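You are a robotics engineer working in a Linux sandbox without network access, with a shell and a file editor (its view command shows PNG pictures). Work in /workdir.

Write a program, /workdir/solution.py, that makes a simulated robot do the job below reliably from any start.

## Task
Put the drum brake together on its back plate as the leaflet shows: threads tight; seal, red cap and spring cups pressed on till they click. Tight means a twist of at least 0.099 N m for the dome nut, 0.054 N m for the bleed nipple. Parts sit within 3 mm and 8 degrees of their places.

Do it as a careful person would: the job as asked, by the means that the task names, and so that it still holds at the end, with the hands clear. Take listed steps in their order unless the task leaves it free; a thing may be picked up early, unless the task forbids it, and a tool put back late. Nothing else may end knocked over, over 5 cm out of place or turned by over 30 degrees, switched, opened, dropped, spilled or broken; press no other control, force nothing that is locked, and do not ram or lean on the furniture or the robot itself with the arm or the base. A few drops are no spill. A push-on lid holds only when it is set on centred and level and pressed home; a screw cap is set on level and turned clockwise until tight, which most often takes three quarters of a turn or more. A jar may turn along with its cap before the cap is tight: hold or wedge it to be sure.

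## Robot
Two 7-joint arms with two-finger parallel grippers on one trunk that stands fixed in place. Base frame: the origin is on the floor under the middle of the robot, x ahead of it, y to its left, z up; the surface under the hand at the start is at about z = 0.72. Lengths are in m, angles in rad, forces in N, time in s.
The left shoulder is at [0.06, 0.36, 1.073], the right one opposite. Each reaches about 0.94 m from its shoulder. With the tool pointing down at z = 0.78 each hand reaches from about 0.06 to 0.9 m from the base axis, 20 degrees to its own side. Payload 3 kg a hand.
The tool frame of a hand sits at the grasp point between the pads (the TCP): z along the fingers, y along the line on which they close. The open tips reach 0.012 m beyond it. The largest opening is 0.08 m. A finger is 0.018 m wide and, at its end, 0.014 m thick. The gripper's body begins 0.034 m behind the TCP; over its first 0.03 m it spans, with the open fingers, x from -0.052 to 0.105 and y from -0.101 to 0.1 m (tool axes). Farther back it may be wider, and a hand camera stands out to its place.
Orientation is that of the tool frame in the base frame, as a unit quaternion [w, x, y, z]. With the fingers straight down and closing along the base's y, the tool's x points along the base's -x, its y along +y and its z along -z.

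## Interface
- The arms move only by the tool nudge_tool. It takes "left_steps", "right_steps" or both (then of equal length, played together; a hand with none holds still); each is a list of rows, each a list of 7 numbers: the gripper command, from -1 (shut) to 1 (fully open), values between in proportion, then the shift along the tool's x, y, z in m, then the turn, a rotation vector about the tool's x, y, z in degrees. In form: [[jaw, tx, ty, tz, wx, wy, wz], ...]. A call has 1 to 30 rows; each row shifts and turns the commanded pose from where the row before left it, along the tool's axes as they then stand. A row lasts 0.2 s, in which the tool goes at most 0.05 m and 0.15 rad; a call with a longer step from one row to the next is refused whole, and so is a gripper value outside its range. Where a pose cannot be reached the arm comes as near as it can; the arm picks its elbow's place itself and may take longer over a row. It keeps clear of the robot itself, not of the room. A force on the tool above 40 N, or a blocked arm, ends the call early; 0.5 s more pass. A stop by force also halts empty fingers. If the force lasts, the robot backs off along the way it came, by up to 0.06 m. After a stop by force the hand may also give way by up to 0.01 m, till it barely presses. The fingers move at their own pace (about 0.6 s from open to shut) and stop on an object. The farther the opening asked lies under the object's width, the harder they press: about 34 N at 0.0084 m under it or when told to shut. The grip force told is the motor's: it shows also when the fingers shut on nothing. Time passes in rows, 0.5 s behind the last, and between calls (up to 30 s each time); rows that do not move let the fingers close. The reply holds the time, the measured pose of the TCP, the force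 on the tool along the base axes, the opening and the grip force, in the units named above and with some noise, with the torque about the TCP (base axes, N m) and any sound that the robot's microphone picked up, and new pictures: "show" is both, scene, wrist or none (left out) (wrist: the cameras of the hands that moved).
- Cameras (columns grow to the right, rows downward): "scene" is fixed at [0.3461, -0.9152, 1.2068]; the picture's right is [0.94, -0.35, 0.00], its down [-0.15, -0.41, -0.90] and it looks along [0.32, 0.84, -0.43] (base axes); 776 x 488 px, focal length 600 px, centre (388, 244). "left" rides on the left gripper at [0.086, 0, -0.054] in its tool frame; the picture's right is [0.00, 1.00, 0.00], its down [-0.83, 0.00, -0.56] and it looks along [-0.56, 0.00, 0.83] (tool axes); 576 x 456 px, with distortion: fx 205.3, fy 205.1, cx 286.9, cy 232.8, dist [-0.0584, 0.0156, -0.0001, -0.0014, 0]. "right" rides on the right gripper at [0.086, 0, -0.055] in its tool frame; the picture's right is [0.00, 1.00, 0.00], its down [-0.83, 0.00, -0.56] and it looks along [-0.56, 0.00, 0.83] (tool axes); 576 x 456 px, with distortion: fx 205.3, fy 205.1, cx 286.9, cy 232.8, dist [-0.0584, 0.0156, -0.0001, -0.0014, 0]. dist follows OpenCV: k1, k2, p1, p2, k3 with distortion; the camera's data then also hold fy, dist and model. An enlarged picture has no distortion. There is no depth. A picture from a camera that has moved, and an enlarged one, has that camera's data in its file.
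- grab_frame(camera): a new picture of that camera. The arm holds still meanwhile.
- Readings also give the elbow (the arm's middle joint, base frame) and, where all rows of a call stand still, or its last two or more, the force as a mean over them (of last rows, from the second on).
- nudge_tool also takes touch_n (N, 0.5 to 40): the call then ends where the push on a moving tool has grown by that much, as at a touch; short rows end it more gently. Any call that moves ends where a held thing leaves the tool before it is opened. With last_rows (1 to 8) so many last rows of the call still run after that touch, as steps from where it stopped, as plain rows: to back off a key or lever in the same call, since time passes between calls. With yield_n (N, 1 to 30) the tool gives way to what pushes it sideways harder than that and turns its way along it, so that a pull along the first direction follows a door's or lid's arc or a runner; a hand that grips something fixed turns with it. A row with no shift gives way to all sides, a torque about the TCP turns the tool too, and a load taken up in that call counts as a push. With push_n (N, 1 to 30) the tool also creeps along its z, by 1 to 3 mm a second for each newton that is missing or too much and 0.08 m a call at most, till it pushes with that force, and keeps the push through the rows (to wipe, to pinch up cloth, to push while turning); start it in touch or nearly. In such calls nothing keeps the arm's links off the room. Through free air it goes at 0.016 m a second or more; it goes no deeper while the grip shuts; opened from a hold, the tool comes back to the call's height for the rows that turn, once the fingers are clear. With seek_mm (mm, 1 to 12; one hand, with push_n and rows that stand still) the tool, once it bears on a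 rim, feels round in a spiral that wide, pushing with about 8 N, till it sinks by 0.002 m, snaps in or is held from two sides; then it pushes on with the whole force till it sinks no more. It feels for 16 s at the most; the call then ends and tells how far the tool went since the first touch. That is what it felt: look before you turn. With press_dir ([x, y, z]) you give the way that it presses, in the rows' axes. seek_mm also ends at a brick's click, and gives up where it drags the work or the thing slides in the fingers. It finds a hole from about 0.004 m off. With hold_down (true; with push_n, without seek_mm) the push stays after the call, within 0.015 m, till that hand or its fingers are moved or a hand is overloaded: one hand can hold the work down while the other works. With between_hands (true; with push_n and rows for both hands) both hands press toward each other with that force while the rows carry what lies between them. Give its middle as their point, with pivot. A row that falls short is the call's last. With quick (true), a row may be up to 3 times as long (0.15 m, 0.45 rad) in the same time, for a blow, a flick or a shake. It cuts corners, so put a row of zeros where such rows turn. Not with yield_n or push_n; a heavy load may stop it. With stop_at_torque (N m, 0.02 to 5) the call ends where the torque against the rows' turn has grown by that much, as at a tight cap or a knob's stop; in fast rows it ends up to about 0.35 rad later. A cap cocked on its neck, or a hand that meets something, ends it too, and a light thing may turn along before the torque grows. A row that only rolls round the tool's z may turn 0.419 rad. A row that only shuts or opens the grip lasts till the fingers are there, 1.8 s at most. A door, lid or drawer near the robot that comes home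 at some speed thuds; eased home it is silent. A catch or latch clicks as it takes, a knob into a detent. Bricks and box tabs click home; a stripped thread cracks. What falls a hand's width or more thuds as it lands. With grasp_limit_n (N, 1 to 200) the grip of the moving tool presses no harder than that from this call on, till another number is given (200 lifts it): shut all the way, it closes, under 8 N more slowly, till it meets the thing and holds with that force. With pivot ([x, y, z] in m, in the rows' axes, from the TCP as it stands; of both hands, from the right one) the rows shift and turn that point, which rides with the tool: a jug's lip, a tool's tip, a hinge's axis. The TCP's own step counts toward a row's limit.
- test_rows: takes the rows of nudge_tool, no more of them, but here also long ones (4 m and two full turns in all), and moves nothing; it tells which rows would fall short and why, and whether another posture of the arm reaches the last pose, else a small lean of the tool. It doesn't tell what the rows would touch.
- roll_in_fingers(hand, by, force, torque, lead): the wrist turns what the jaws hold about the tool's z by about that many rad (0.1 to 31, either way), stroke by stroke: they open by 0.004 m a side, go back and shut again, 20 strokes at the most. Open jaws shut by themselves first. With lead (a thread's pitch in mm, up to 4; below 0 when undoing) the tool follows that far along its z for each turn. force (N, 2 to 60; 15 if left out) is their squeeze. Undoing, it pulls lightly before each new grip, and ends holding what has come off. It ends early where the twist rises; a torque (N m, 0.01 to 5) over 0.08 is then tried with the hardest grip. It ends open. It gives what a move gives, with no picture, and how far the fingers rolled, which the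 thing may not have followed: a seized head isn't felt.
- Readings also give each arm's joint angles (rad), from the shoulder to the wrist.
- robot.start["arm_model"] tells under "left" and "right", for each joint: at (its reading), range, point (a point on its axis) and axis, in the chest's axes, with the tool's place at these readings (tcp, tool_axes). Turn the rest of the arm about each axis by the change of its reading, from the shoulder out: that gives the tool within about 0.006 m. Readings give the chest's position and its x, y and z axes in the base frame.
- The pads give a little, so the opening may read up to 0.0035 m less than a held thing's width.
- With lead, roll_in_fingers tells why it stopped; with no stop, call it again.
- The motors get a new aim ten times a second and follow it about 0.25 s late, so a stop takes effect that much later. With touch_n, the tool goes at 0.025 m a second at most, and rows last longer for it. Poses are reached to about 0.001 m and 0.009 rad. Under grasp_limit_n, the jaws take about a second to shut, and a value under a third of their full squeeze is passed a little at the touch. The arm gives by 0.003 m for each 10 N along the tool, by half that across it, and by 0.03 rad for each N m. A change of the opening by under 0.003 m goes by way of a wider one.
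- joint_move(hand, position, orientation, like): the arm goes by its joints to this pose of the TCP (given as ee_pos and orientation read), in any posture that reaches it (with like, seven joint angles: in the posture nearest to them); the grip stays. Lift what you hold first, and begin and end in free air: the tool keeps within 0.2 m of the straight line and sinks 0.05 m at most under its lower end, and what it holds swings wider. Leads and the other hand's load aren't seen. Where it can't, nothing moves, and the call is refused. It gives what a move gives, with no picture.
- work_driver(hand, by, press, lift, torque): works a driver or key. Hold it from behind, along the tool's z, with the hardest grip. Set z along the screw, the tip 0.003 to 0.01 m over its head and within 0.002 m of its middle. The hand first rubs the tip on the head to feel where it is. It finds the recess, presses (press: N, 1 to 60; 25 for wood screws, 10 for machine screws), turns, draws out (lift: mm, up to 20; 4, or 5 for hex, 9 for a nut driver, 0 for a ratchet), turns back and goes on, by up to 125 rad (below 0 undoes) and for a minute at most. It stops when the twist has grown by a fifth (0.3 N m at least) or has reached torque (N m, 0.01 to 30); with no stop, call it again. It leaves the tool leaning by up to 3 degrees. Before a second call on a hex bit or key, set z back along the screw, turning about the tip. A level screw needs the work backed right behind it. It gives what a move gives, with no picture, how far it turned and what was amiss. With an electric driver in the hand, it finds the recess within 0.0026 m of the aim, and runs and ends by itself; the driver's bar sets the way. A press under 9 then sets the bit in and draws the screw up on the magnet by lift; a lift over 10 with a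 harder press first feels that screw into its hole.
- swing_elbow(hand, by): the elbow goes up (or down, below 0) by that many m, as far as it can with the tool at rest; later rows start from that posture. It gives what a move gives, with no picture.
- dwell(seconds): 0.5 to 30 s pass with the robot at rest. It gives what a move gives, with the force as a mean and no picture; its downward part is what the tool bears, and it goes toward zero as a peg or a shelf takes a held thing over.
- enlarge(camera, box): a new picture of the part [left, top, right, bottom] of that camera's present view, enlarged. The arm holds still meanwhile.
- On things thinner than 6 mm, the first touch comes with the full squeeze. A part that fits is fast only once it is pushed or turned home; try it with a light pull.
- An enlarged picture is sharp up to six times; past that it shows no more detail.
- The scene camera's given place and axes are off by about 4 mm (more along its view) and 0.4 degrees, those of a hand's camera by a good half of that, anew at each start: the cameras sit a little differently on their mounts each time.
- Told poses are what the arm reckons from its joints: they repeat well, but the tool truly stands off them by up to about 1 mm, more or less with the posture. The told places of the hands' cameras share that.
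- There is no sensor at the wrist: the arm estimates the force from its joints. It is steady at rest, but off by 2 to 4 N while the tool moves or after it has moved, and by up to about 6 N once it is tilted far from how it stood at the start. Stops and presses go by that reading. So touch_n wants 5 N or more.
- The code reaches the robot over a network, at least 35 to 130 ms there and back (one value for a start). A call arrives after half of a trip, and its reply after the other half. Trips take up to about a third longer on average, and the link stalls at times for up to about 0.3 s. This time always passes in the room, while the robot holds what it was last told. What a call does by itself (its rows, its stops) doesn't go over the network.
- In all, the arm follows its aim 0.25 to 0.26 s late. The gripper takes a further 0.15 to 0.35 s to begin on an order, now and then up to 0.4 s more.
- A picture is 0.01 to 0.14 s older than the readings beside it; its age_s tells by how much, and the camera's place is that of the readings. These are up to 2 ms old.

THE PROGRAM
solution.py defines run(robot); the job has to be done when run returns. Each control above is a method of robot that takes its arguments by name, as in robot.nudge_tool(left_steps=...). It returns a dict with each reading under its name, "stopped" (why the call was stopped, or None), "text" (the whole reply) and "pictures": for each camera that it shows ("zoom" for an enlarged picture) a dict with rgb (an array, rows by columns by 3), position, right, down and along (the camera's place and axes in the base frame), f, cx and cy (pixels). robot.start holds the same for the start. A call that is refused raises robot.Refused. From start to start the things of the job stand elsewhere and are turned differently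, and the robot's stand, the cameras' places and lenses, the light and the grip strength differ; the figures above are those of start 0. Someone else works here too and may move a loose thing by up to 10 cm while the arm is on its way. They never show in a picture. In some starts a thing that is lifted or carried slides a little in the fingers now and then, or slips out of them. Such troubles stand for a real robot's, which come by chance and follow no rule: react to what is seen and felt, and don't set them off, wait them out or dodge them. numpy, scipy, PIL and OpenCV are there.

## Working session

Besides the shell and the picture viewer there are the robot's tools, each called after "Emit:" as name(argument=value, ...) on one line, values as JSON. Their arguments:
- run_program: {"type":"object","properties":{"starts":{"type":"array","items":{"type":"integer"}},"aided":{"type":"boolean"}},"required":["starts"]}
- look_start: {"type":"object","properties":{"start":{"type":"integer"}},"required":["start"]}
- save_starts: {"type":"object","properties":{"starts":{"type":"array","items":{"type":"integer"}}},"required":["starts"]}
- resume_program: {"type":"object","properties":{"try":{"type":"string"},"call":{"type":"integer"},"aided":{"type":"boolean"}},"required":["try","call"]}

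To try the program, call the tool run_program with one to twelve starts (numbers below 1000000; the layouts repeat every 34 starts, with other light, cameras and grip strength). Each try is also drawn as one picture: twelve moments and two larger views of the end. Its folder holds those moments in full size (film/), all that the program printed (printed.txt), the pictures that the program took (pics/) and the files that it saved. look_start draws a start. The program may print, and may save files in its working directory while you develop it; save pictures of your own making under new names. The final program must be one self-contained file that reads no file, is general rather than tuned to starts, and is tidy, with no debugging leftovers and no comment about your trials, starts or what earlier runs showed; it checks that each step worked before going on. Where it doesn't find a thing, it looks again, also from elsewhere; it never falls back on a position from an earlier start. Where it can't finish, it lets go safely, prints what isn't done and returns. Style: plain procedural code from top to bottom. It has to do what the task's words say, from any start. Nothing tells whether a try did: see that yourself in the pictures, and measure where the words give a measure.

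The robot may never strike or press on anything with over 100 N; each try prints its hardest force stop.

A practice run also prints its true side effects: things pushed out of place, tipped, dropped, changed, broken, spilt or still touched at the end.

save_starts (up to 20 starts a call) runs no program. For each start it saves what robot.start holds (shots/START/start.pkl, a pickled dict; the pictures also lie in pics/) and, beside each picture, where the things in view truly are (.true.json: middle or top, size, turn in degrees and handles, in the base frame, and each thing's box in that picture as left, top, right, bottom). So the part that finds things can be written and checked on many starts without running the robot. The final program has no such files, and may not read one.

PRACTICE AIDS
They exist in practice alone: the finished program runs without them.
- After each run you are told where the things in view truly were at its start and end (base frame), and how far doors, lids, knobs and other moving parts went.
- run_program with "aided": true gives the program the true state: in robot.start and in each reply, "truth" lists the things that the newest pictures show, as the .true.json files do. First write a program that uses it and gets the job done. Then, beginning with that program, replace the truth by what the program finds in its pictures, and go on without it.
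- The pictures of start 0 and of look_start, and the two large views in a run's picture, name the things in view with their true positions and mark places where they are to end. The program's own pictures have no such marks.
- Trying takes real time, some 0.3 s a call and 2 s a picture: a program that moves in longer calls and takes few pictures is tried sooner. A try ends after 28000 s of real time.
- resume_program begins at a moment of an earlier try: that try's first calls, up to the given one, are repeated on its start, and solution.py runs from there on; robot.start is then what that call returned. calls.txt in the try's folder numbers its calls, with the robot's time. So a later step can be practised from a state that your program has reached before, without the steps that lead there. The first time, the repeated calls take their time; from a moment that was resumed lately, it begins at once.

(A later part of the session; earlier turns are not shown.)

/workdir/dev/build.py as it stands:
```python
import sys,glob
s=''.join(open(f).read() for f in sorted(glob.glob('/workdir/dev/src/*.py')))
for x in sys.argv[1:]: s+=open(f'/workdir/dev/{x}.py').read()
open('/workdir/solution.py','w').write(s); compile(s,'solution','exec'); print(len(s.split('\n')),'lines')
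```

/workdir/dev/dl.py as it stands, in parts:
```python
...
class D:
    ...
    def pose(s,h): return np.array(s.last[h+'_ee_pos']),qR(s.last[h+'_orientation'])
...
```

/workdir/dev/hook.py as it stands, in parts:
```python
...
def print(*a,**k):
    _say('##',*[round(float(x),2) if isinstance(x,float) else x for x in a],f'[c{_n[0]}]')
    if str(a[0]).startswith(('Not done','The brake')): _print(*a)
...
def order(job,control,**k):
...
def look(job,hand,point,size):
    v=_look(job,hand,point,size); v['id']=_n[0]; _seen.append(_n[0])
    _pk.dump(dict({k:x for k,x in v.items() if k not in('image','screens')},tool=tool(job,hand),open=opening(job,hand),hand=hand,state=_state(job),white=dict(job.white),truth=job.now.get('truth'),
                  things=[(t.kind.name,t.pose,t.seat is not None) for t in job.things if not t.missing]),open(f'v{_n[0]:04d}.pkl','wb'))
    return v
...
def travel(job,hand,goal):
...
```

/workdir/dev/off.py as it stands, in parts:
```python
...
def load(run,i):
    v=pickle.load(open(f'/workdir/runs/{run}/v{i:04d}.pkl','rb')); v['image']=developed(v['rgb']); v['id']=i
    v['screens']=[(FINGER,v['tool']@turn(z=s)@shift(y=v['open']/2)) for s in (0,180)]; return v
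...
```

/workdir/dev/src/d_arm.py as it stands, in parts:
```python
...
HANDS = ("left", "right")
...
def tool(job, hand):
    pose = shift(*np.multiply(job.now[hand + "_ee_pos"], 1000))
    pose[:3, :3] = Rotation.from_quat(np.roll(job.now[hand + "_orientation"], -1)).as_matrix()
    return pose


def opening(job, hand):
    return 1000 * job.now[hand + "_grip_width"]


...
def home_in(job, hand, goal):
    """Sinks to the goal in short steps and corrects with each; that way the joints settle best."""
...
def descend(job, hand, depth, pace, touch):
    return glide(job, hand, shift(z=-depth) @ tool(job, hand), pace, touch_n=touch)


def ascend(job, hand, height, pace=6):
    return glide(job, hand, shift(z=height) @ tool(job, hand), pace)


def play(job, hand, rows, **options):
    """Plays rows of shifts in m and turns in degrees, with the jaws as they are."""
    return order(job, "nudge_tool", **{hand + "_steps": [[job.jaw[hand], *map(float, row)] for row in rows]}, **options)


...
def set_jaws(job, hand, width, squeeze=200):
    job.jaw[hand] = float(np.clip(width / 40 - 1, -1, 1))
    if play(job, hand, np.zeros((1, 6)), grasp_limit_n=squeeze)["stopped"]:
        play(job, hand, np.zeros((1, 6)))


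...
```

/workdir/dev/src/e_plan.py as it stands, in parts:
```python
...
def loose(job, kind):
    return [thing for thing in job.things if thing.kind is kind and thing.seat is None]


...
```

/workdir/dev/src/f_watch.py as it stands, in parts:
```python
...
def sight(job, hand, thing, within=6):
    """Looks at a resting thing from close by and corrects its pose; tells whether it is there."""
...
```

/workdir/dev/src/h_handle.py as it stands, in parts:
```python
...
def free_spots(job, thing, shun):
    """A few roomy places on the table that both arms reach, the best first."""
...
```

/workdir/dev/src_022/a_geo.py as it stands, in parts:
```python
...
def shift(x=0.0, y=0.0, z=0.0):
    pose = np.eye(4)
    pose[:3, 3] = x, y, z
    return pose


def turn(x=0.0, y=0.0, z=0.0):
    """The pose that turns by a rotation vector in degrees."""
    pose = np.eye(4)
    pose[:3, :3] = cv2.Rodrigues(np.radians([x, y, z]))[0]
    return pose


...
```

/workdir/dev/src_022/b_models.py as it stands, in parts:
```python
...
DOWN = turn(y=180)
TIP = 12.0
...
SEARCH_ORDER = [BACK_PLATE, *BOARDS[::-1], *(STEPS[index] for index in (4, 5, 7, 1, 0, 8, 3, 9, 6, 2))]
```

View /workdir/dev/m.png

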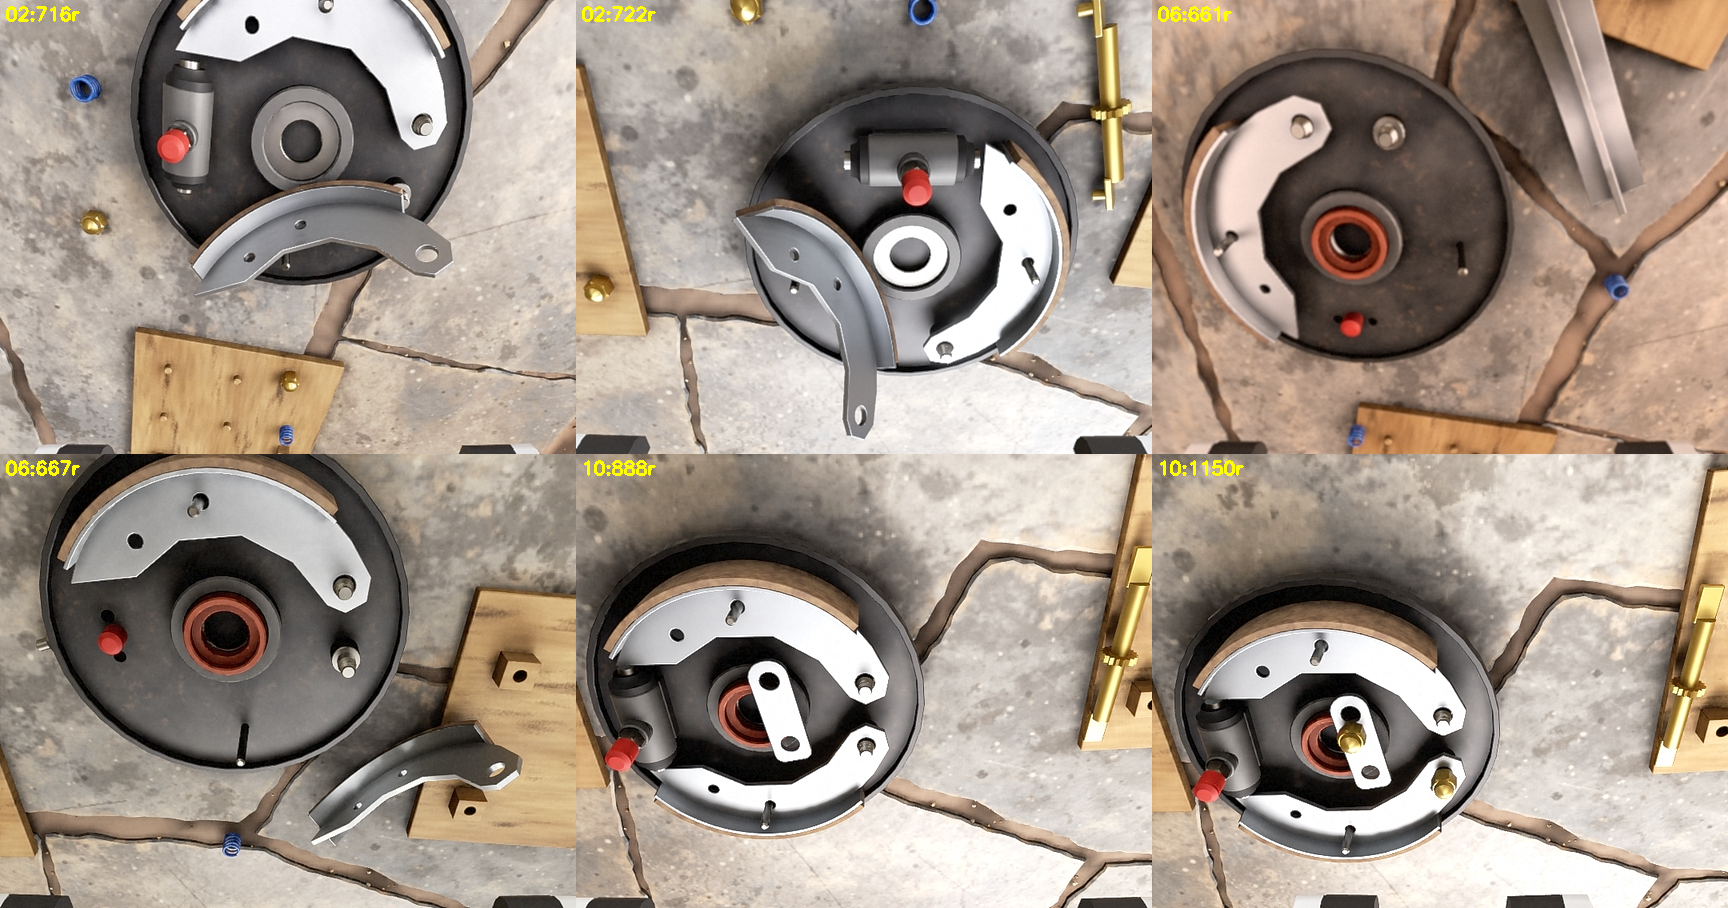

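```bash
cd /workdir/dev; cat > exp.py <<'E'

def _tz(job):
    r=order(job,'grab_frame',camera='scene'); t=[t for t in r['truth'] if t['name']=='hub seal']; return t and (t[0]['centre'],t[0]['size'],t[0]['tilt'])
def _try(job,th,hand,lean,shut,bite,to=None,heading=20):
    P=shift(*th.pose[:3,3])@turn(z=heading)@DOWN@turn(y=lean)@shift(0,0,bite-TIP)
    set_jaws(job,hand,54); travel(job,hand,shift(z=16)@P); sight(job,hand,th)
    P=shift(*th.pose[:3,3])@turn(z=heading)@DOWN@turn(y=lean)@shift(0,0,bite-TIP)
    home_in(job,hand,shift(z=11)@P); descend(job,hand,tool(job,hand)[2,3]-P[2,3],2.5,8)
    set_jaws(job,hand,shut); w=[opening(job,hand)]; f=[job.now[hand+'_gripper_force']]
    for _ in range(2): play(job,hand,np.zeros((3,6))); w.append(opening(job,hand)); f.append(job.now[hand+'_gripper_force'])
    P=tool(job,hand); r=ascend(job,hand,22,4); w.append(opening(job,hand)); f.append(job.now[hand+'_gripper_force'])
    look(job,hand,tool(job,hand)[:3,3],90)
    print('TRY',lean,shut,bite,np.round(w,1),np.round(f,1),r['stopped'],_tz(job))
    if to is not None:
        d=np.r_[to-th.pose[:2,3],726-th.pose[2,3]]; P=shift(*d)@P; th.pose=shift(*d)@th.pose
        travel(job,hand,shift(z=22)@P); print('moved',opening(job,hand),_tz(job))
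    descend(job,hand,tool(job,hand)[2,3]-P[2,3],2,6); set_jaws(job,hand,54); ascend(job,hand,25); t=_tz(job); print('left',t)
    if t: th.pose=shift(*np.multiply(t[0][:2],1000),th.pose[2,3])
def _run(robot):
    name,call='024_start52',153; _n[0]=call
    S=_pk.load(open(f'/workdir/runs/{name}/st{int(call):04d}.pkl','rb')); K={k.name:k for k in SEARCH_ORDER}
    things=[SimpleNamespace(kind=K[n],body=K[n].body,pose=p,seat=s,missing=m) for n,p,s,m in S['things']]
    job=SimpleNamespace(robot=robot,now=dict(robot.start),jaw=S['jaw'],busy=S['busy'],held=None,camera=S['camera'],white=S['white'],things=things,plate=things[0],failures=[],clicked=False)
    robot.start['pictures']={h:_pk.load(open(f'/workdir/shots/18/start.pkl','rb'))['pictures'][h] for h in HANDS}
    th=loose(job,K['hub seal'])[0]
    for lean,shut,bite in (0,40.5,2.5),(0,38,2.5),(0,35,2.5): _try(job,th,'right',lean,shut,bite)
    spot=free_spots(job,th,np.empty((0,2)))[0]
    _try(job,th,'right',0,36,2.5,spot)
    for lean,shut,bite in (-20,40.5,2.5),(-20,38,2.5),(-20,35,2.5),(-20,35,1),(-30,31,2.5),(0,35,1): _try(job,th,'right',lean,shut,bite)
E
python3 build.py hook exp
```

```text
1936 lines
```

Emit:
resume_program(try="024_start52", call=153, aided=true)

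```text
start 52: the program ran to its end; ended at 535 s after 66 calls; force stops 0; side effects: none; picture: runs/025_start52/film.png
truly, at the start (base frame, m): brake back plate middle [0.545, 0.033, 0.75], turned 24.0 degrees; brake shoe middle [0.655, 0.418, 0.744], turned 90.0 degrees; steady spring middle [0.555, -0.123, 0.726], turned 89.0 degrees; brake shoe middle [0.655, 0.272, 0.745], turned -141.0 degrees; steady spring middle [0.834, 0.042, 0.727], turned 84.0 degrees; adjuster strut middle [0.755, 0.106, 0.731], turned 163.0 degrees; anchor link middle [0.655, -0.333, 0.741], turned -90.0 degrees; wheel cylinder middle [0.517, -0.316, 0.742], turned 52.0 degrees; dome nut middle [0.616, -0.112, 0.727], turned 161.0 degrees; spring cup middle [0.595, -0.281, 0.739], turned -90.0 degrees; dome nut middle [0.795, -0.226, 0.728], turned 100.0 degrees; spring cup middle [0.595, -0.343, 0.739], turned -90.0 degrees; bleed nipple middle [0.621, -0.174, 0.74], turned 97.0 degrees; dust cap middle [0.747, 0.002, 0.727], turned -118.0 degrees; hub seal middle [0.715, -0.249, 0.735], turned 170.0 degrees; spring board middle [0.655, -0.25, 0.729], turned -90.0 degrees
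truly, at the end (base frame, m): brake back plate middle [0.545, 0.033, 0.75], turned 24.0 degrees; brake shoe middle [0.655, 0.418, 0.744], turned 90.0 degrees; steady spring middle [0.555, -0.123, 0.726], turned 89.0 degrees; brake shoe middle [0.655, 0.272, 0.745], turned -141.0 degrees; steady spring middle [0.834, 0.042, 0.727], turned 84.0 degrees; adjuster strut middle [0.755, 0.106, 0.731], turned 163.0 degrees; anchor link middle [0.655, -0.334, 0.741], turned -90.0 degrees; wheel cylinder middle [0.517, -0.316, 0.742], turned 52.0 degrees; dome nut middle [0.616, -0.112, 0.727], turned 161.0 degrees; spring cup middle [0.595, -0.281, 0.739], turned -90.0 degrees; dome nut middle [0.795, -0.226, 0.728], turned 100.0 degrees; spring cup middle [0.595, -0.343, 0.739], turned -90.0 degrees; bleed nipple middle [0.622, -0.175, 0.74], turned 97.0 degrees; dust cap middle [0.747, 0.002, 0.727], turned -118.0 degrees; hub seal middle [0.714, -0.248, 0.735], turned 175.0 degrees; spring board middle [0.655, -0.251, 0.729], turned -90.0 degrees
_run
    _try(job,th,'right',0,36,2.5,spot)
    ~~~~^^^^^^^^^^^^^^^^^^^^^^^^^^^^^^
  File "solution.py", line 1922, in _try
    travel(job,hand,shift(z=22)@P); print('moved',opening(job,hand),_tz(job))
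    ~~~~~~^^^^^^^^^^^^^^^^^^^^^^^^
  File "solution.py", line 1882, in travel
    return _travel(job,hand,goal)
  File "solution.py", line 621, in travel
    raise Setback(f"the {hand} arm was stopped on its way: {job.now['stopped']}")
<run_path>.Setback: the right arm was stopped on its way: stopped in row 3 (right hand): the held thing left the tool; the commanded pose is now the measured one
```

```bash
cd /workdir; ls; ls runs | tail -20; grep '^##' /workdir/runs/025_start52/log.txt; wc -l dev/src/*
```

```text
dev
pics
runs
shots
solution.py
start0
022_start53
023_start102
023_start106
023_start110
023_start37
023_start40
023_start45
023_start46
023_start52
023_start53
024_start102
024_start106
024_start110
024_start37
024_start40
024_start45
024_start46
024_start52
024_start53
025_start52
## TRY 0 40.5 2.5 [42.4 42.4 42.4 39.6] [11.8 12.4 11.8  0.1] stopped in row 4 (right hand): the held thing left the tool; the commanded pose is now the measured one ([0.715, -0.25, 0.735], [0.043, 0.042, 0.012], 0) [c166]
## left ([0.715, -0.25, 0.735], [0.043, 0.042, 0.012], 0) [c170]
## TRY 0 38 2.5 [41.8 41.8 41.8 50.4] [24.7 23.9 24.   0. ] stopped in row 4 (right hand): the held thing left the tool; the commanded pose is now the measured one ([0.714, -0.248, 0.735], [0.043, 0.042, 0.012], 0) [c184]
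## left ([0.715, -0.249, 0.735], [0.043, 0.042, 0.012], 0) [c188]
## TRY 0 35 2.5 [41.6 41.6 41.6 35.2] [39.6 39.2 39.7  0. ] stopped in row 4 (right hand): the held thing left the tool; the commanded pose is now the measured one ([0.715, -0.248, 0.735], [0.043, 0.042, 0.012], 0) [c201]
## left ([0.715, -0.248, 0.735], [0.043, 0.042, 0.012], 0) [c205]
## TRY 0 36 2.5 [41.6 41.6 41.6 37. ] [39.4 39.1 39.1  4.1] stopped in row 4 (right hand): the held thing left the tool; the commanded pose is now the measured one ([0.714, -0.248, 0.736], [0.043, 0.042, 0.012], 0) [c218]
## CRASH Traceback (most recent call last):
## end cpu 1s sim 534s
  173 dev/src/a_geo.py
  163 dev/src/b_models.py
  147 dev/src/c_see.py
  232 dev/src/d_arm.py
  143 dev/src/e_plan.py
  159 dev/src/f_watch.py
  310 dev/src/g_find.py
  196 dev/src/h_handle.py
  138 dev/src/i_fit.py
  120 dev/src/k_run.py
 1781 total
```

```bash
cd /workdir/dev; cat src/a_geo.py src/b_models.py
```

```text
from functools import partial
from itertools import product
from types import SimpleNamespace

import cv2
import numpy as np
from scipy.spatial import cKDTree
from scipy.spatial.transform import Rotation

# ---------------------------------------------------------------- poses

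UP = np.array([0.0, 0.0, 1.0])


def shift(x=0.0, y=0.0, z=0.0):
    pose = np.eye(4)
    pose[:3, 3] = x, y, z
    return pose


def turn(x=0.0, y=0.0, z=0.0):
    """The pose that turns by a rotation vector in degrees."""
    pose = np.eye(4)
    pose[:3, :3] = cv2.Rodrigues(np.radians([x, y, z]))[0]
    return pose


def inverse(pose):
    return np.linalg.inv(pose)


def carry(pose, points):
    return np.asarray(points) @ pose[:3, :3].T + pose[:3, 3]


def turn_of(pose):
    return np.degrees(Rotation.from_matrix(pose[:3, :3]).as_rotvec())


def nudged(pose, step):
    """The pose shifted by step[:3] and turned about its own origin by step[3:], in base axes."""
    moved = turn(*step[3:]) @ pose
    moved[:3, 3] = pose[:3, 3] + step[:3]
    return moved


def step_between(pose, goal):
    return np.r_[goal[:3, 3] - pose[:3, 3], turn_of(goal @ inverse(pose))]


def unit(vectors):
    return vectors / (np.linalg.norm(vectors, axis=-1, keepdims=True) + 1e-12)


def length(vector):
    return float(np.linalg.norm(vector))


def bearing(vector):
    return np.degrees(np.arctan2(vector[..., 1], vector[..., 0]))


def angle_between(a, b):
    return np.degrees(np.arccos(np.clip(unit(a) @ unit(b), -1, 1)))


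# ---------------------------------------------------------------- solids

GRAIN = 0.1


def arc(radius, start, end, count, centre=(0, 0)):
    angles = np.radians(np.linspace(start, end, count))
    return np.c_[np.cos(angles), np.sin(angles)] * radius + centre


def circle(radius, centre=(0, 0), sides=24):
    return arc(radius, 0, 360, sides + 1, centre)[:-1]


def section(loops):
    """A raster of the area inside the first loop and outside the others."""
    corner = np.min(loops[0], 0) - 0.5
    columns, rows = np.ceil((np.max(loops[0], 0) + 0.5 - corner) / GRAIN).astype(int)
    raster = np.zeros((rows, columns), np.uint8)
    cv2.fillPoly(raster, [np.round((loop - corner) / GRAIN).astype(np.int32) for loop in loops], 1)
    return cv2.erode(raster, np.ones((3, 3), np.uint8)) > 0, corner


def turned(profile, at=np.eye(4), sides=24):
    """A solid of revolution; the profile lists (radius, height) from the underside round to the top."""
    profile = np.array(profile, float)
    outline = circle(1, sides=sides)
    skin = np.array([np.c_[outline * radius, np.full(sides, height)] for radius, height in profile])
    raster, corner = section([np.r_[[[-0.4, profile[0, 1]]], profile, [[-0.4, profile[-1, 1]]]]])
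    return dict(round=True, skins=[skin], raster=raster, corner=corner, at=at)


def slab(outline, low, high, holes=(), at=np.eye(4)):
    """An outline with holes, drawn up from one height to another."""
    loops = [np.array(loop, float) for loop in (outline, *holes)]
    skins = []
    for index, loop in enumerate(loops):
        if (cv2.contourArea(loop.astype(np.float32), True) > 0) != (index == 0):
            loop = loop[::-1]
        skins.append(np.array([np.c_[loop, np.full(len(loop), height)] for height in (low, high)]))
    raster, corner = section(loops)
    return dict(round=False, skins=skins, raster=raster, corner=corner, at=at)


def block(x0, x1, y0, y1, z0, z1, holes=(), at=np.eye(4)):
    return slab([(x0, y0), (x1, y0), (x1, y1), (x0, y1)], z0, z1, holes, at)


def shape(solids, pitch):
    """A body made of solids, with points every `pitch` along the borders between its facets."""
    borders = []
    for solid in solids:
        corners = np.concatenate([skin.reshape(-1, 3) for skin in solid["skins"]])
        solid["bounds"] = corners.min(0), corners.max(0)
        for skin in solid["skins"]:
            beside = np.roll(skin, -1, 1)
            facets = unit(np.cross(beside[1:] - skin[:-1], skin[1:] - beside[:-1]))
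            lid = np.broadcast_to(UP, facets[:1].shape)
            rings = skin, beside, np.r_[-lid, facets], np.r_[facets, lid]
            ribs = skin[:-1], skin[1:], np.roll(facets, 1, 1), facets
            for lines in rings, ribs:
                start, end, one, other = (part.reshape(-1, 3) for part in lines)
                spans = np.linalg.norm(end - start, axis=1)
                if lines is rings:
                    reach = np.r_[0, np.cumsum(spans)]
                    marks = np.arange(pitch / 2, reach[-1], pitch)
                    line = np.searchsorted(reach, marks) - 1
                    share = (marks - reach[line]) / spans[line]
                else:
                    counts = np.round(spans / pitch).astype(int)
                    line = np.repeat(np.arange(len(spans)), counts)
                    share = (np.arange(len(line)) - (np.cumsum(counts) - counts)[line] + 0.5) / counts[line]
                axes = solid["at"][:3, :3].T
                points = carry(solid["at"], start[line] + (end - start)[line] * share[:, None])
                borders.append([points, unit(end - start)[line] @ axes, one[line] @ axes, other[line] @ axes])
    points, along, one, other = (np.concatenate(column) for column in zip(*borders))
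    body = dict(solids=solids)
    lifted = points + 0.25 * unit(one + other)
    bare = ~inside(body, lifted)
    body.update(points=points[bare], lifted=lifted[bare], along=along[bare], one=one[bare], other=other[bare])
    body["sharp"] = np.sum(one * other, 1)[bare] < 0.87
    body["radius"] = np.linalg.norm(points, axis=1).max()
    skin = np.concatenate([body["points"], *(faces(solid) for solid in solids if not solid["round"])])
    body["cloud"] = skin[np.unique(np.round(skin / max(1.5, 2 * pitch)), axis=0, return_index=True)[1]]
    return body


def faces(solid):
    """Points on the two flat faces of a slab."""
    flat = np.argwhere(solid["raster"][::20, ::20])[:, ::-1] * 20 * GRAIN + solid["corner"]
    return np.concatenate([carry(solid["at"], np.c_[flat, np.full(len(flat), z)]) for _, _, z in solid["bounds"]])


def inside(body, points):
    within = np.zeros(len(points), bool)
    for solid in body["solids"]:
        local = (points - solid["at"][:3, 3]) @ solid["at"][:3, :3]
        low, high = solid["bounds"]
        near = np.flatnonzero((local[:, 2] > low[2] + GRAIN) & (local[:, 2] < high[2] - GRAIN)
                              & (local[:, 0] > low[0]) & (local[:, 0] < high[0])
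                              & (local[:, 1] > low[1]) & (local[:, 1] < high[1]))
        x, y, z = local[near].T
        flat = np.c_[np.hypot(x, y), z] if solid["round"] else np.c_[x, y]
        column, row = np.round((flat - solid["corner"]) / GRAIN).astype(int).T
        within[near] |= solid["raster"][row, np.minimum(column, solid["raster"].shape[1] - 1)]
    return within

# ---------------------------------------------------------------- the parts

TABLE = 720.0
DOWN = turn(y=180)
TIP = 12.0
STUDS = [(-21, -63), (21, -63)]
PINS = [(-66, 0), (66, 0)]
BOARD_TOP, PLATE_FLOOR, PLATE_RADIUS = 9.0, 21.0, 98.0

PLATE = shape([
    turned([(20, 0), (20, 17.2)], sides=8),
    turned([(97.9, 17.2), (97.9, 26.8), (94, 26.8), (94, 17.2)], sides=36),
    slab(circle(96, sides=36), 17.2, PLATE_FLOOR, [circle(3.5, (x, 64)) for x in (-12, 12)]),
    turned([(30, 21), (30, 30.1), (29.1, 31), (22.9, 31), (22, 30.1), (22, 25.6), (12, 25.6), (12, 21)], sides=32),
    *[turned([(2.4, 21), (2.4, 57.3), (1.7, 58)], shift(*pin), 16) for pin in PINS],
    *[turned([(7.9, 21), (7.9, 33.6), (4.8, 33.6), (4.8, 40), (4, 41), (4, 47), (3.2, 47.8)], shift(*stud))
      for stud in STUDS]], 1.0)

SPRING_BOARD = shape([
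    block(-124, 124, -89, 89, 0, BOARD_TOP), block(57, 101, 49, 71, 9, 19), block(-11, 1, 53.5, 65.5, 9, 19),
    block(59, 107, -2, 6, 9, 19),
    *[turned([(3.3, 9), (3.3, 14)], shift(x, y), 12) for x in (-93, -31) for y in (0, -59)],
    *[turned([(4.5, 9), (4.5, 15)], shift(x, -59), 12) for x in (31, 93)]], 2.0)

SHOE_BOARD = shape([block(-139, 139, -94.5, 94.5, 0, BOARD_TOP),
                    *[block(99, 117, y - 9, y + 9, 9, 23, [circle(3.4, (108, y))]) for y in (-52, 52)]], 2.0)

SEAL = shape([turned([(20.9, -6), (21.7, -5.2), (21.7, 5.2), (20.9, 6), (18.7, 6), (17.9, 5.2), (17.9, 0.6),
                      (12.9, 0.5), (12.9, -5.3), (13.2, -6)], sides=32)], 0.8)

BARREL_END = [(12.9, 21.7), (11.9, 21.7), (11.9, 26), (7.9, 31), (5, 31), (5, 34)]
CYLINDER = shape([
    turned([(r, -z) for r, z in BARREL_END[::-1]] + BARREL_END, shift(z=3) @ turn(y=90)),
    turned([(8, 3), (8, 21.2), (7.2, 22), (4.1, 22), (3.3, 21.2), (3.3, 8)]),
    block(-19.6, 19.6, -10.8, 10.8, -13.7, -2),
    *[turned([(2, -22), (2.8, -21.2), (2.8, -13.7)], shift(x), 16) for x in (-12, 12)]], 0.7)

NIPPLE = shape([turned([(2.4, -11.5), (3, -10.9), (3, -5.8)]), slab(circle(6.95, sides=6), -5.8, 1.6),
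                turned([(5.8, 1), (5.8, 2.5), (3.5, 2.5), (3.5, 10.5), (2.5, 11.5)])], 0.35)

CAP = shape([turned([(6.05, -7), (6.4, -6.65), (6.4, 5), (4.1, 7)])], 0.35)

NUT = shape([slab(circle(8.15, sides=6), -8.5, 0.8),
             turned([(6.8, 0.4), (6.8, 1.9), (6.27, 1.9), (5.55, 4.8), (3.2, 7), (0.2, 8.5)])], 0.35)

SPRING = shape([turned([*arc(0.92, -90, 0, 5, (5.64, -6)), *arc(0.92, 0, 180, 9, (5.64, 6)),
                        *arc(0.92, 180, 270, 5, (5.64, -6))])], 0.35)

CUP = shape([turned([(8.65, -4), (9, -3.65), (9, 3.65), (8.65, 4), (7.9, 4), (7.55, 3.65), (7.55, -1.8),
                     (3.3, -1.8), (2.7, -2.4), (2.7, -4)])], 0.4)

LINK = shape([slab([*arc(9.85, -90, 0, 6, (22.85, -1.05)), *arc(9.85, 0, 90, 6, (22.85, 1.05)),
                    *arc(5.2, 90, 180, 6, (-27.45, 5.7)), *arc(5.2, 180, 270, 6, (-27.45, -5.7))],
                   -1.9, 1.9, [circle(5.68, (x, 0)) for x in (-21, 21)])], 0.6)

SHOE_HUB = shift(-46, 3)
SHOE = shape([
    slab([(41.5, -67.5), (23.9, -76.3), (12.3, -73.9), (7.5, -63.1), (12.3, -54.2), (35, -38.8), (49.8, -16.1),
          (50.7, 13), (36.1, 38.2), (36.2, 70.4), *arc(80, 54.8, -48.1, 14)],
         -2, 2, [circle(5.75, STUDS[1]), circle(3.43, PINS[1]), circle(3.43, (52.1, 34.1))], SHOE_HUB),
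    slab([*arc(79.43, -48.1, 54.8, 20), *arc(81.05, 54.8, -48.1, 20)], -14.75, 14.75, at=SHOE_HUB),
    slab([*arc(81.05, -46, 52.7, 20), *arc(84.97, 52.7, -46, 20)], -14.6, 14.6, at=SHOE_HUB)], 1.0)

STRUT = shape([turned([(5, -43.7), (5, 43.7)], turn(y=90)), turned([(9.8, -2.05), (9.8, 2.05)], turn(y=90)),
               *[block(41.3, 60, -5.8, 5.8, -4.8, -1.7, at=turn(z=end)) for end in (0, 180)],
               *[turned([(2.2, -13), (2.9, -12.3), (2.9, -4.8)], shift(x), 16) for x in (-52.1, 52.1)]], 0.7)


def finger_solids(at):
    """One finger, with the face of its pad at y = 0."""
    side = [(8.8, -5.5), *arc(4.4, 0, 90, 5, (4.4, 7.5)), *arc(4.4, 90, 180, 5, (-4.4, 7.5)), (-8.8, -5.5)]
    shank = [(7.62, 0), (15.47, 0), (25.43, -17), (17.7, -17)]
    return [slab(side, -9.37, 0, at=at @ turn(x=90)), slab(side, -14.26, -9.37, at=at @ turn(x=90)),
            *[slab(shank, low, high, at=at @ shift(8.8 * s, 0, -5.7) @ turn(y=-4.5 * s) @ turn(z=90) @ turn(x=90))
              for s, low, high in ((1, -12, 0), (-1, 0, 12))]]


FINGER = shape(finger_solids(np.eye(4)), 0.8)
OPEN_FINGERS = shape([solid for side in (0, 180) for solid in finger_solids(turn(z=side) @ shift(y=39.85))], 0.4)

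# The hand behind the fingertips, with some room around it: x, y and z ranges in the tool frame.
HAND_BOXES = np.array([(-26, 26, -106, 106, -62, -30), (-36, 36, -108, 108, -110, -62),
                       (-56, -30, -30, 30, -105, -56), (78, 98, -18, 18, -70, -43), (70, 112, -18, 18, -95, -56),
                       (-65, 85, -65, 65, -260, -95)], float).reshape(-1, 3, 2)
BOX_CORNERS = np.array([corner for box in HAND_BOXES for corner in product(*box)])
TIP_CORNERS = np.array([(x, y, z) for x, z in ((4.4, 12), (7.5, 10.6), (8.8, 7.5)) for y in (0, 14.3)])


def pinch(x=0.0, y=0.0, z=0.0, yaw=0.0):
    """A place to grip from above; the jaws close along y once it is turned by the yaw."""
    return shift(x, y, z) @ turn(z=yaw) @ DOWN


def grasps(place, width, bites, asides=(0,), cost=0.0, shut=0.0):
    """Poses of the tool in a part's frame, at every lean about the line on which the jaws close.

    bites: how far the tips reach past the place. asides: how far it may lie off the middle of the pads.
    shut: the opening to ask for.
    """
    return [SimpleNamespace(pose=place @ turn(y=lean) @ shift(aside, 0, bite - TIP), width=width, shut=shut,
                            cost=cost + rank + abs(aside) / 4)
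            for lean in range(-180, 180, 10) for rank, bite in enumerate(bites) for aside in asides]


def small_grasps(heights, widths, bites, end_to_end):
    """Grasps across a small round or six-sided part, and by its two ends for when it lies."""
    across = [grasps(pinch(z=height, yaw=30 * corners), width, bites, (0, -2.5, 2.5), rank + 2 * corners)
              for rank, height in enumerate(heights) for corners, width in enumerate(widths)]
    return sum(across, grasps(turn(x=90), end_to_end, [2], cost=4))


def spins(count):
    return [turn(z=angle) for angle in np.arange(count) * 360 / count]


def kind(name, body, tint, twins, grasps=(), seats=(), entry=0, onto=None, socket=None, click=False, torque=None,
         pitch=None, rests=(np.eye(4),), dark=False):
    """What is known about a kind of thing.

    tint, dark: its colour. twins: turns that leave it the same. seats: its places in the plate's frame.
    entry: how far above the seat it meets its mate. onto, socket: the part that it goes into, if not the plate,
    and where. click, torque, pitch: how it is made fast. rests: the ways in which it lies, the handiest first.
    """
    return SimpleNamespace(**locals(), stencils={})


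GREY, WOOD, TRAY_BLUE = (-0.018, -0.033), (0.06, 0.08), (-0.1, -0.13)
ROUND = spins(24)
ENDS_AND_SIDE = [turn(x=roll) for roll in (0, 90, 180)]

BACK_PLATE = kind("back plate", PLATE, GREY, spins(1), sum((grasps(spin @ pinch(z=26), 60, [3]) for spin in ROUND), []))
BOARDS = [kind("shoe board", SHOE_BOARD, WOOD, spins(1)), kind("spring board", SPRING_BOARD, WOOD, spins(1))]

STEPS = [
    kind("hub seal", SEAL, (0.3, 0.045), ROUND,
         grasps(pinch(0, 19.2, 4.6), 4.8, [3]) + grasps(pinch(), 42, [2.5, 1], (0, -2.5, 2.5), 14, shut=40.5)
         + grasps(shift(y=16) @ turn(x=90), 12, [2], cost=14, shut=9),
         [shift(z=32.3)], 4.8, click=True, rests=ENDS_AND_SIDE),
    kind("wheel cylinder", CYLINDER, GREY, spins(2),
         grasps(pinch(z=3), 26, [7, 4]) + grasps(pinch(z=3, yaw=90), 68, [6, 3], cost=3),
         [shift(0, 64, 35.5)], 8.3, rests=[turn(x=roll) for roll in (0, 83)], dark=True),
    kind("bleed nipple", NIPPLE, (0.01, 0.005), spins(6), small_grasps([-1.5, 0.5], [12, 13.9], [2.8, 1.5], 23),
         [shift(0, 64, 64.1)], 4.9, CYLINDER, (0, 0, 22), torque=0.054, pitch=0.7, rests=ENDS_AND_SIDE[:2], dark=True),
    kind("dust cap", CAP, (0.48, 0), ROUND, small_grasps([0, 2.5], [12.8], [5, 3.5, 2], 14),
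         [shift(0, 64, 73.5)], 9, CYLINDER, (0, 0, 22), click=True, rests=ENDS_AND_SIDE),
    kind("brake shoe", SHOE, GREY, spins(1),
         sum((grasps(SHOE_HUB @ turn(z=angle) @ turn(x=side) @ pinch(82.2, 0, 9, yaw), 5.6, [5.5], cost=abs(angle + 10) / 25)
              for angle in (-14, -24, 14) for side in (0, 180) for yaw in (90, 270)), []),
         [shift(z=36.4) @ turn(y=side) @ inverse(SHOE_HUB) for side in (0, 180)], 24.2, rests=ENDS_AND_SIDE[::2]),
    kind("anchor link", LINK, GREY, [np.eye(4), turn(x=180)],
         grasps(pinch(), 22, [4, 1.2, 0.5]) + grasps(pinch(yaw=180), 22, [4, 1.2, 0.5]), [shift(0, -63, 40.5)], 10),
    kind("dome nut", NUT, (0.08, 0.2), spins(6), small_grasps([-3.5, -1], [14, 16.3], [3.5, 2], 17),
         [shift(*stud, 50.8) for stud in STUDS], 6.1, torque=0.099, pitch=1.0, rests=ENDS_AND_SIDE[:2]),
    kind("adjuster strut", STRUT, (0.06, 0.19), spins(2), grasps(pinch(yaw=90), 4, [-5.5]), [shift(0, 34.1, 43.2)], 8.2,
         SHOE, carry(SHOE_HUB, (52.1, 34.1, 0)), rests=[turn(x=roll) for roll in (0, 50, 100, 140, 180)]),
    kind("steady spring", SPRING, (-0.09, -0.27), [spin @ turn(y=end) for spin in ROUND for end in (0, 180)],
         small_grasps([1, 3.5], [13], [4, 2.3], 14), [shift(*pin, 45.4) for pin in PINS], 19.6, rests=ENDS_AND_SIDE[:2]),
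    kind("spring cup", CUP, GREY, ROUND, small_grasps([0], [18], [3, 1.8], 8), [shift(*pin, 56) for pin in PINS], 6,
         click=True, rests=ENDS_AND_SIDE)]


# The order in which things are looked for: the large and plain ones first, as they explain away false leads.
SEARCH_ORDER = [BACK_PLATE, *BOARDS[::-1], *(STEPS[index] for index in (4, 5, 7, 1, 0, 8, 3, 9, 6, 2))]
```

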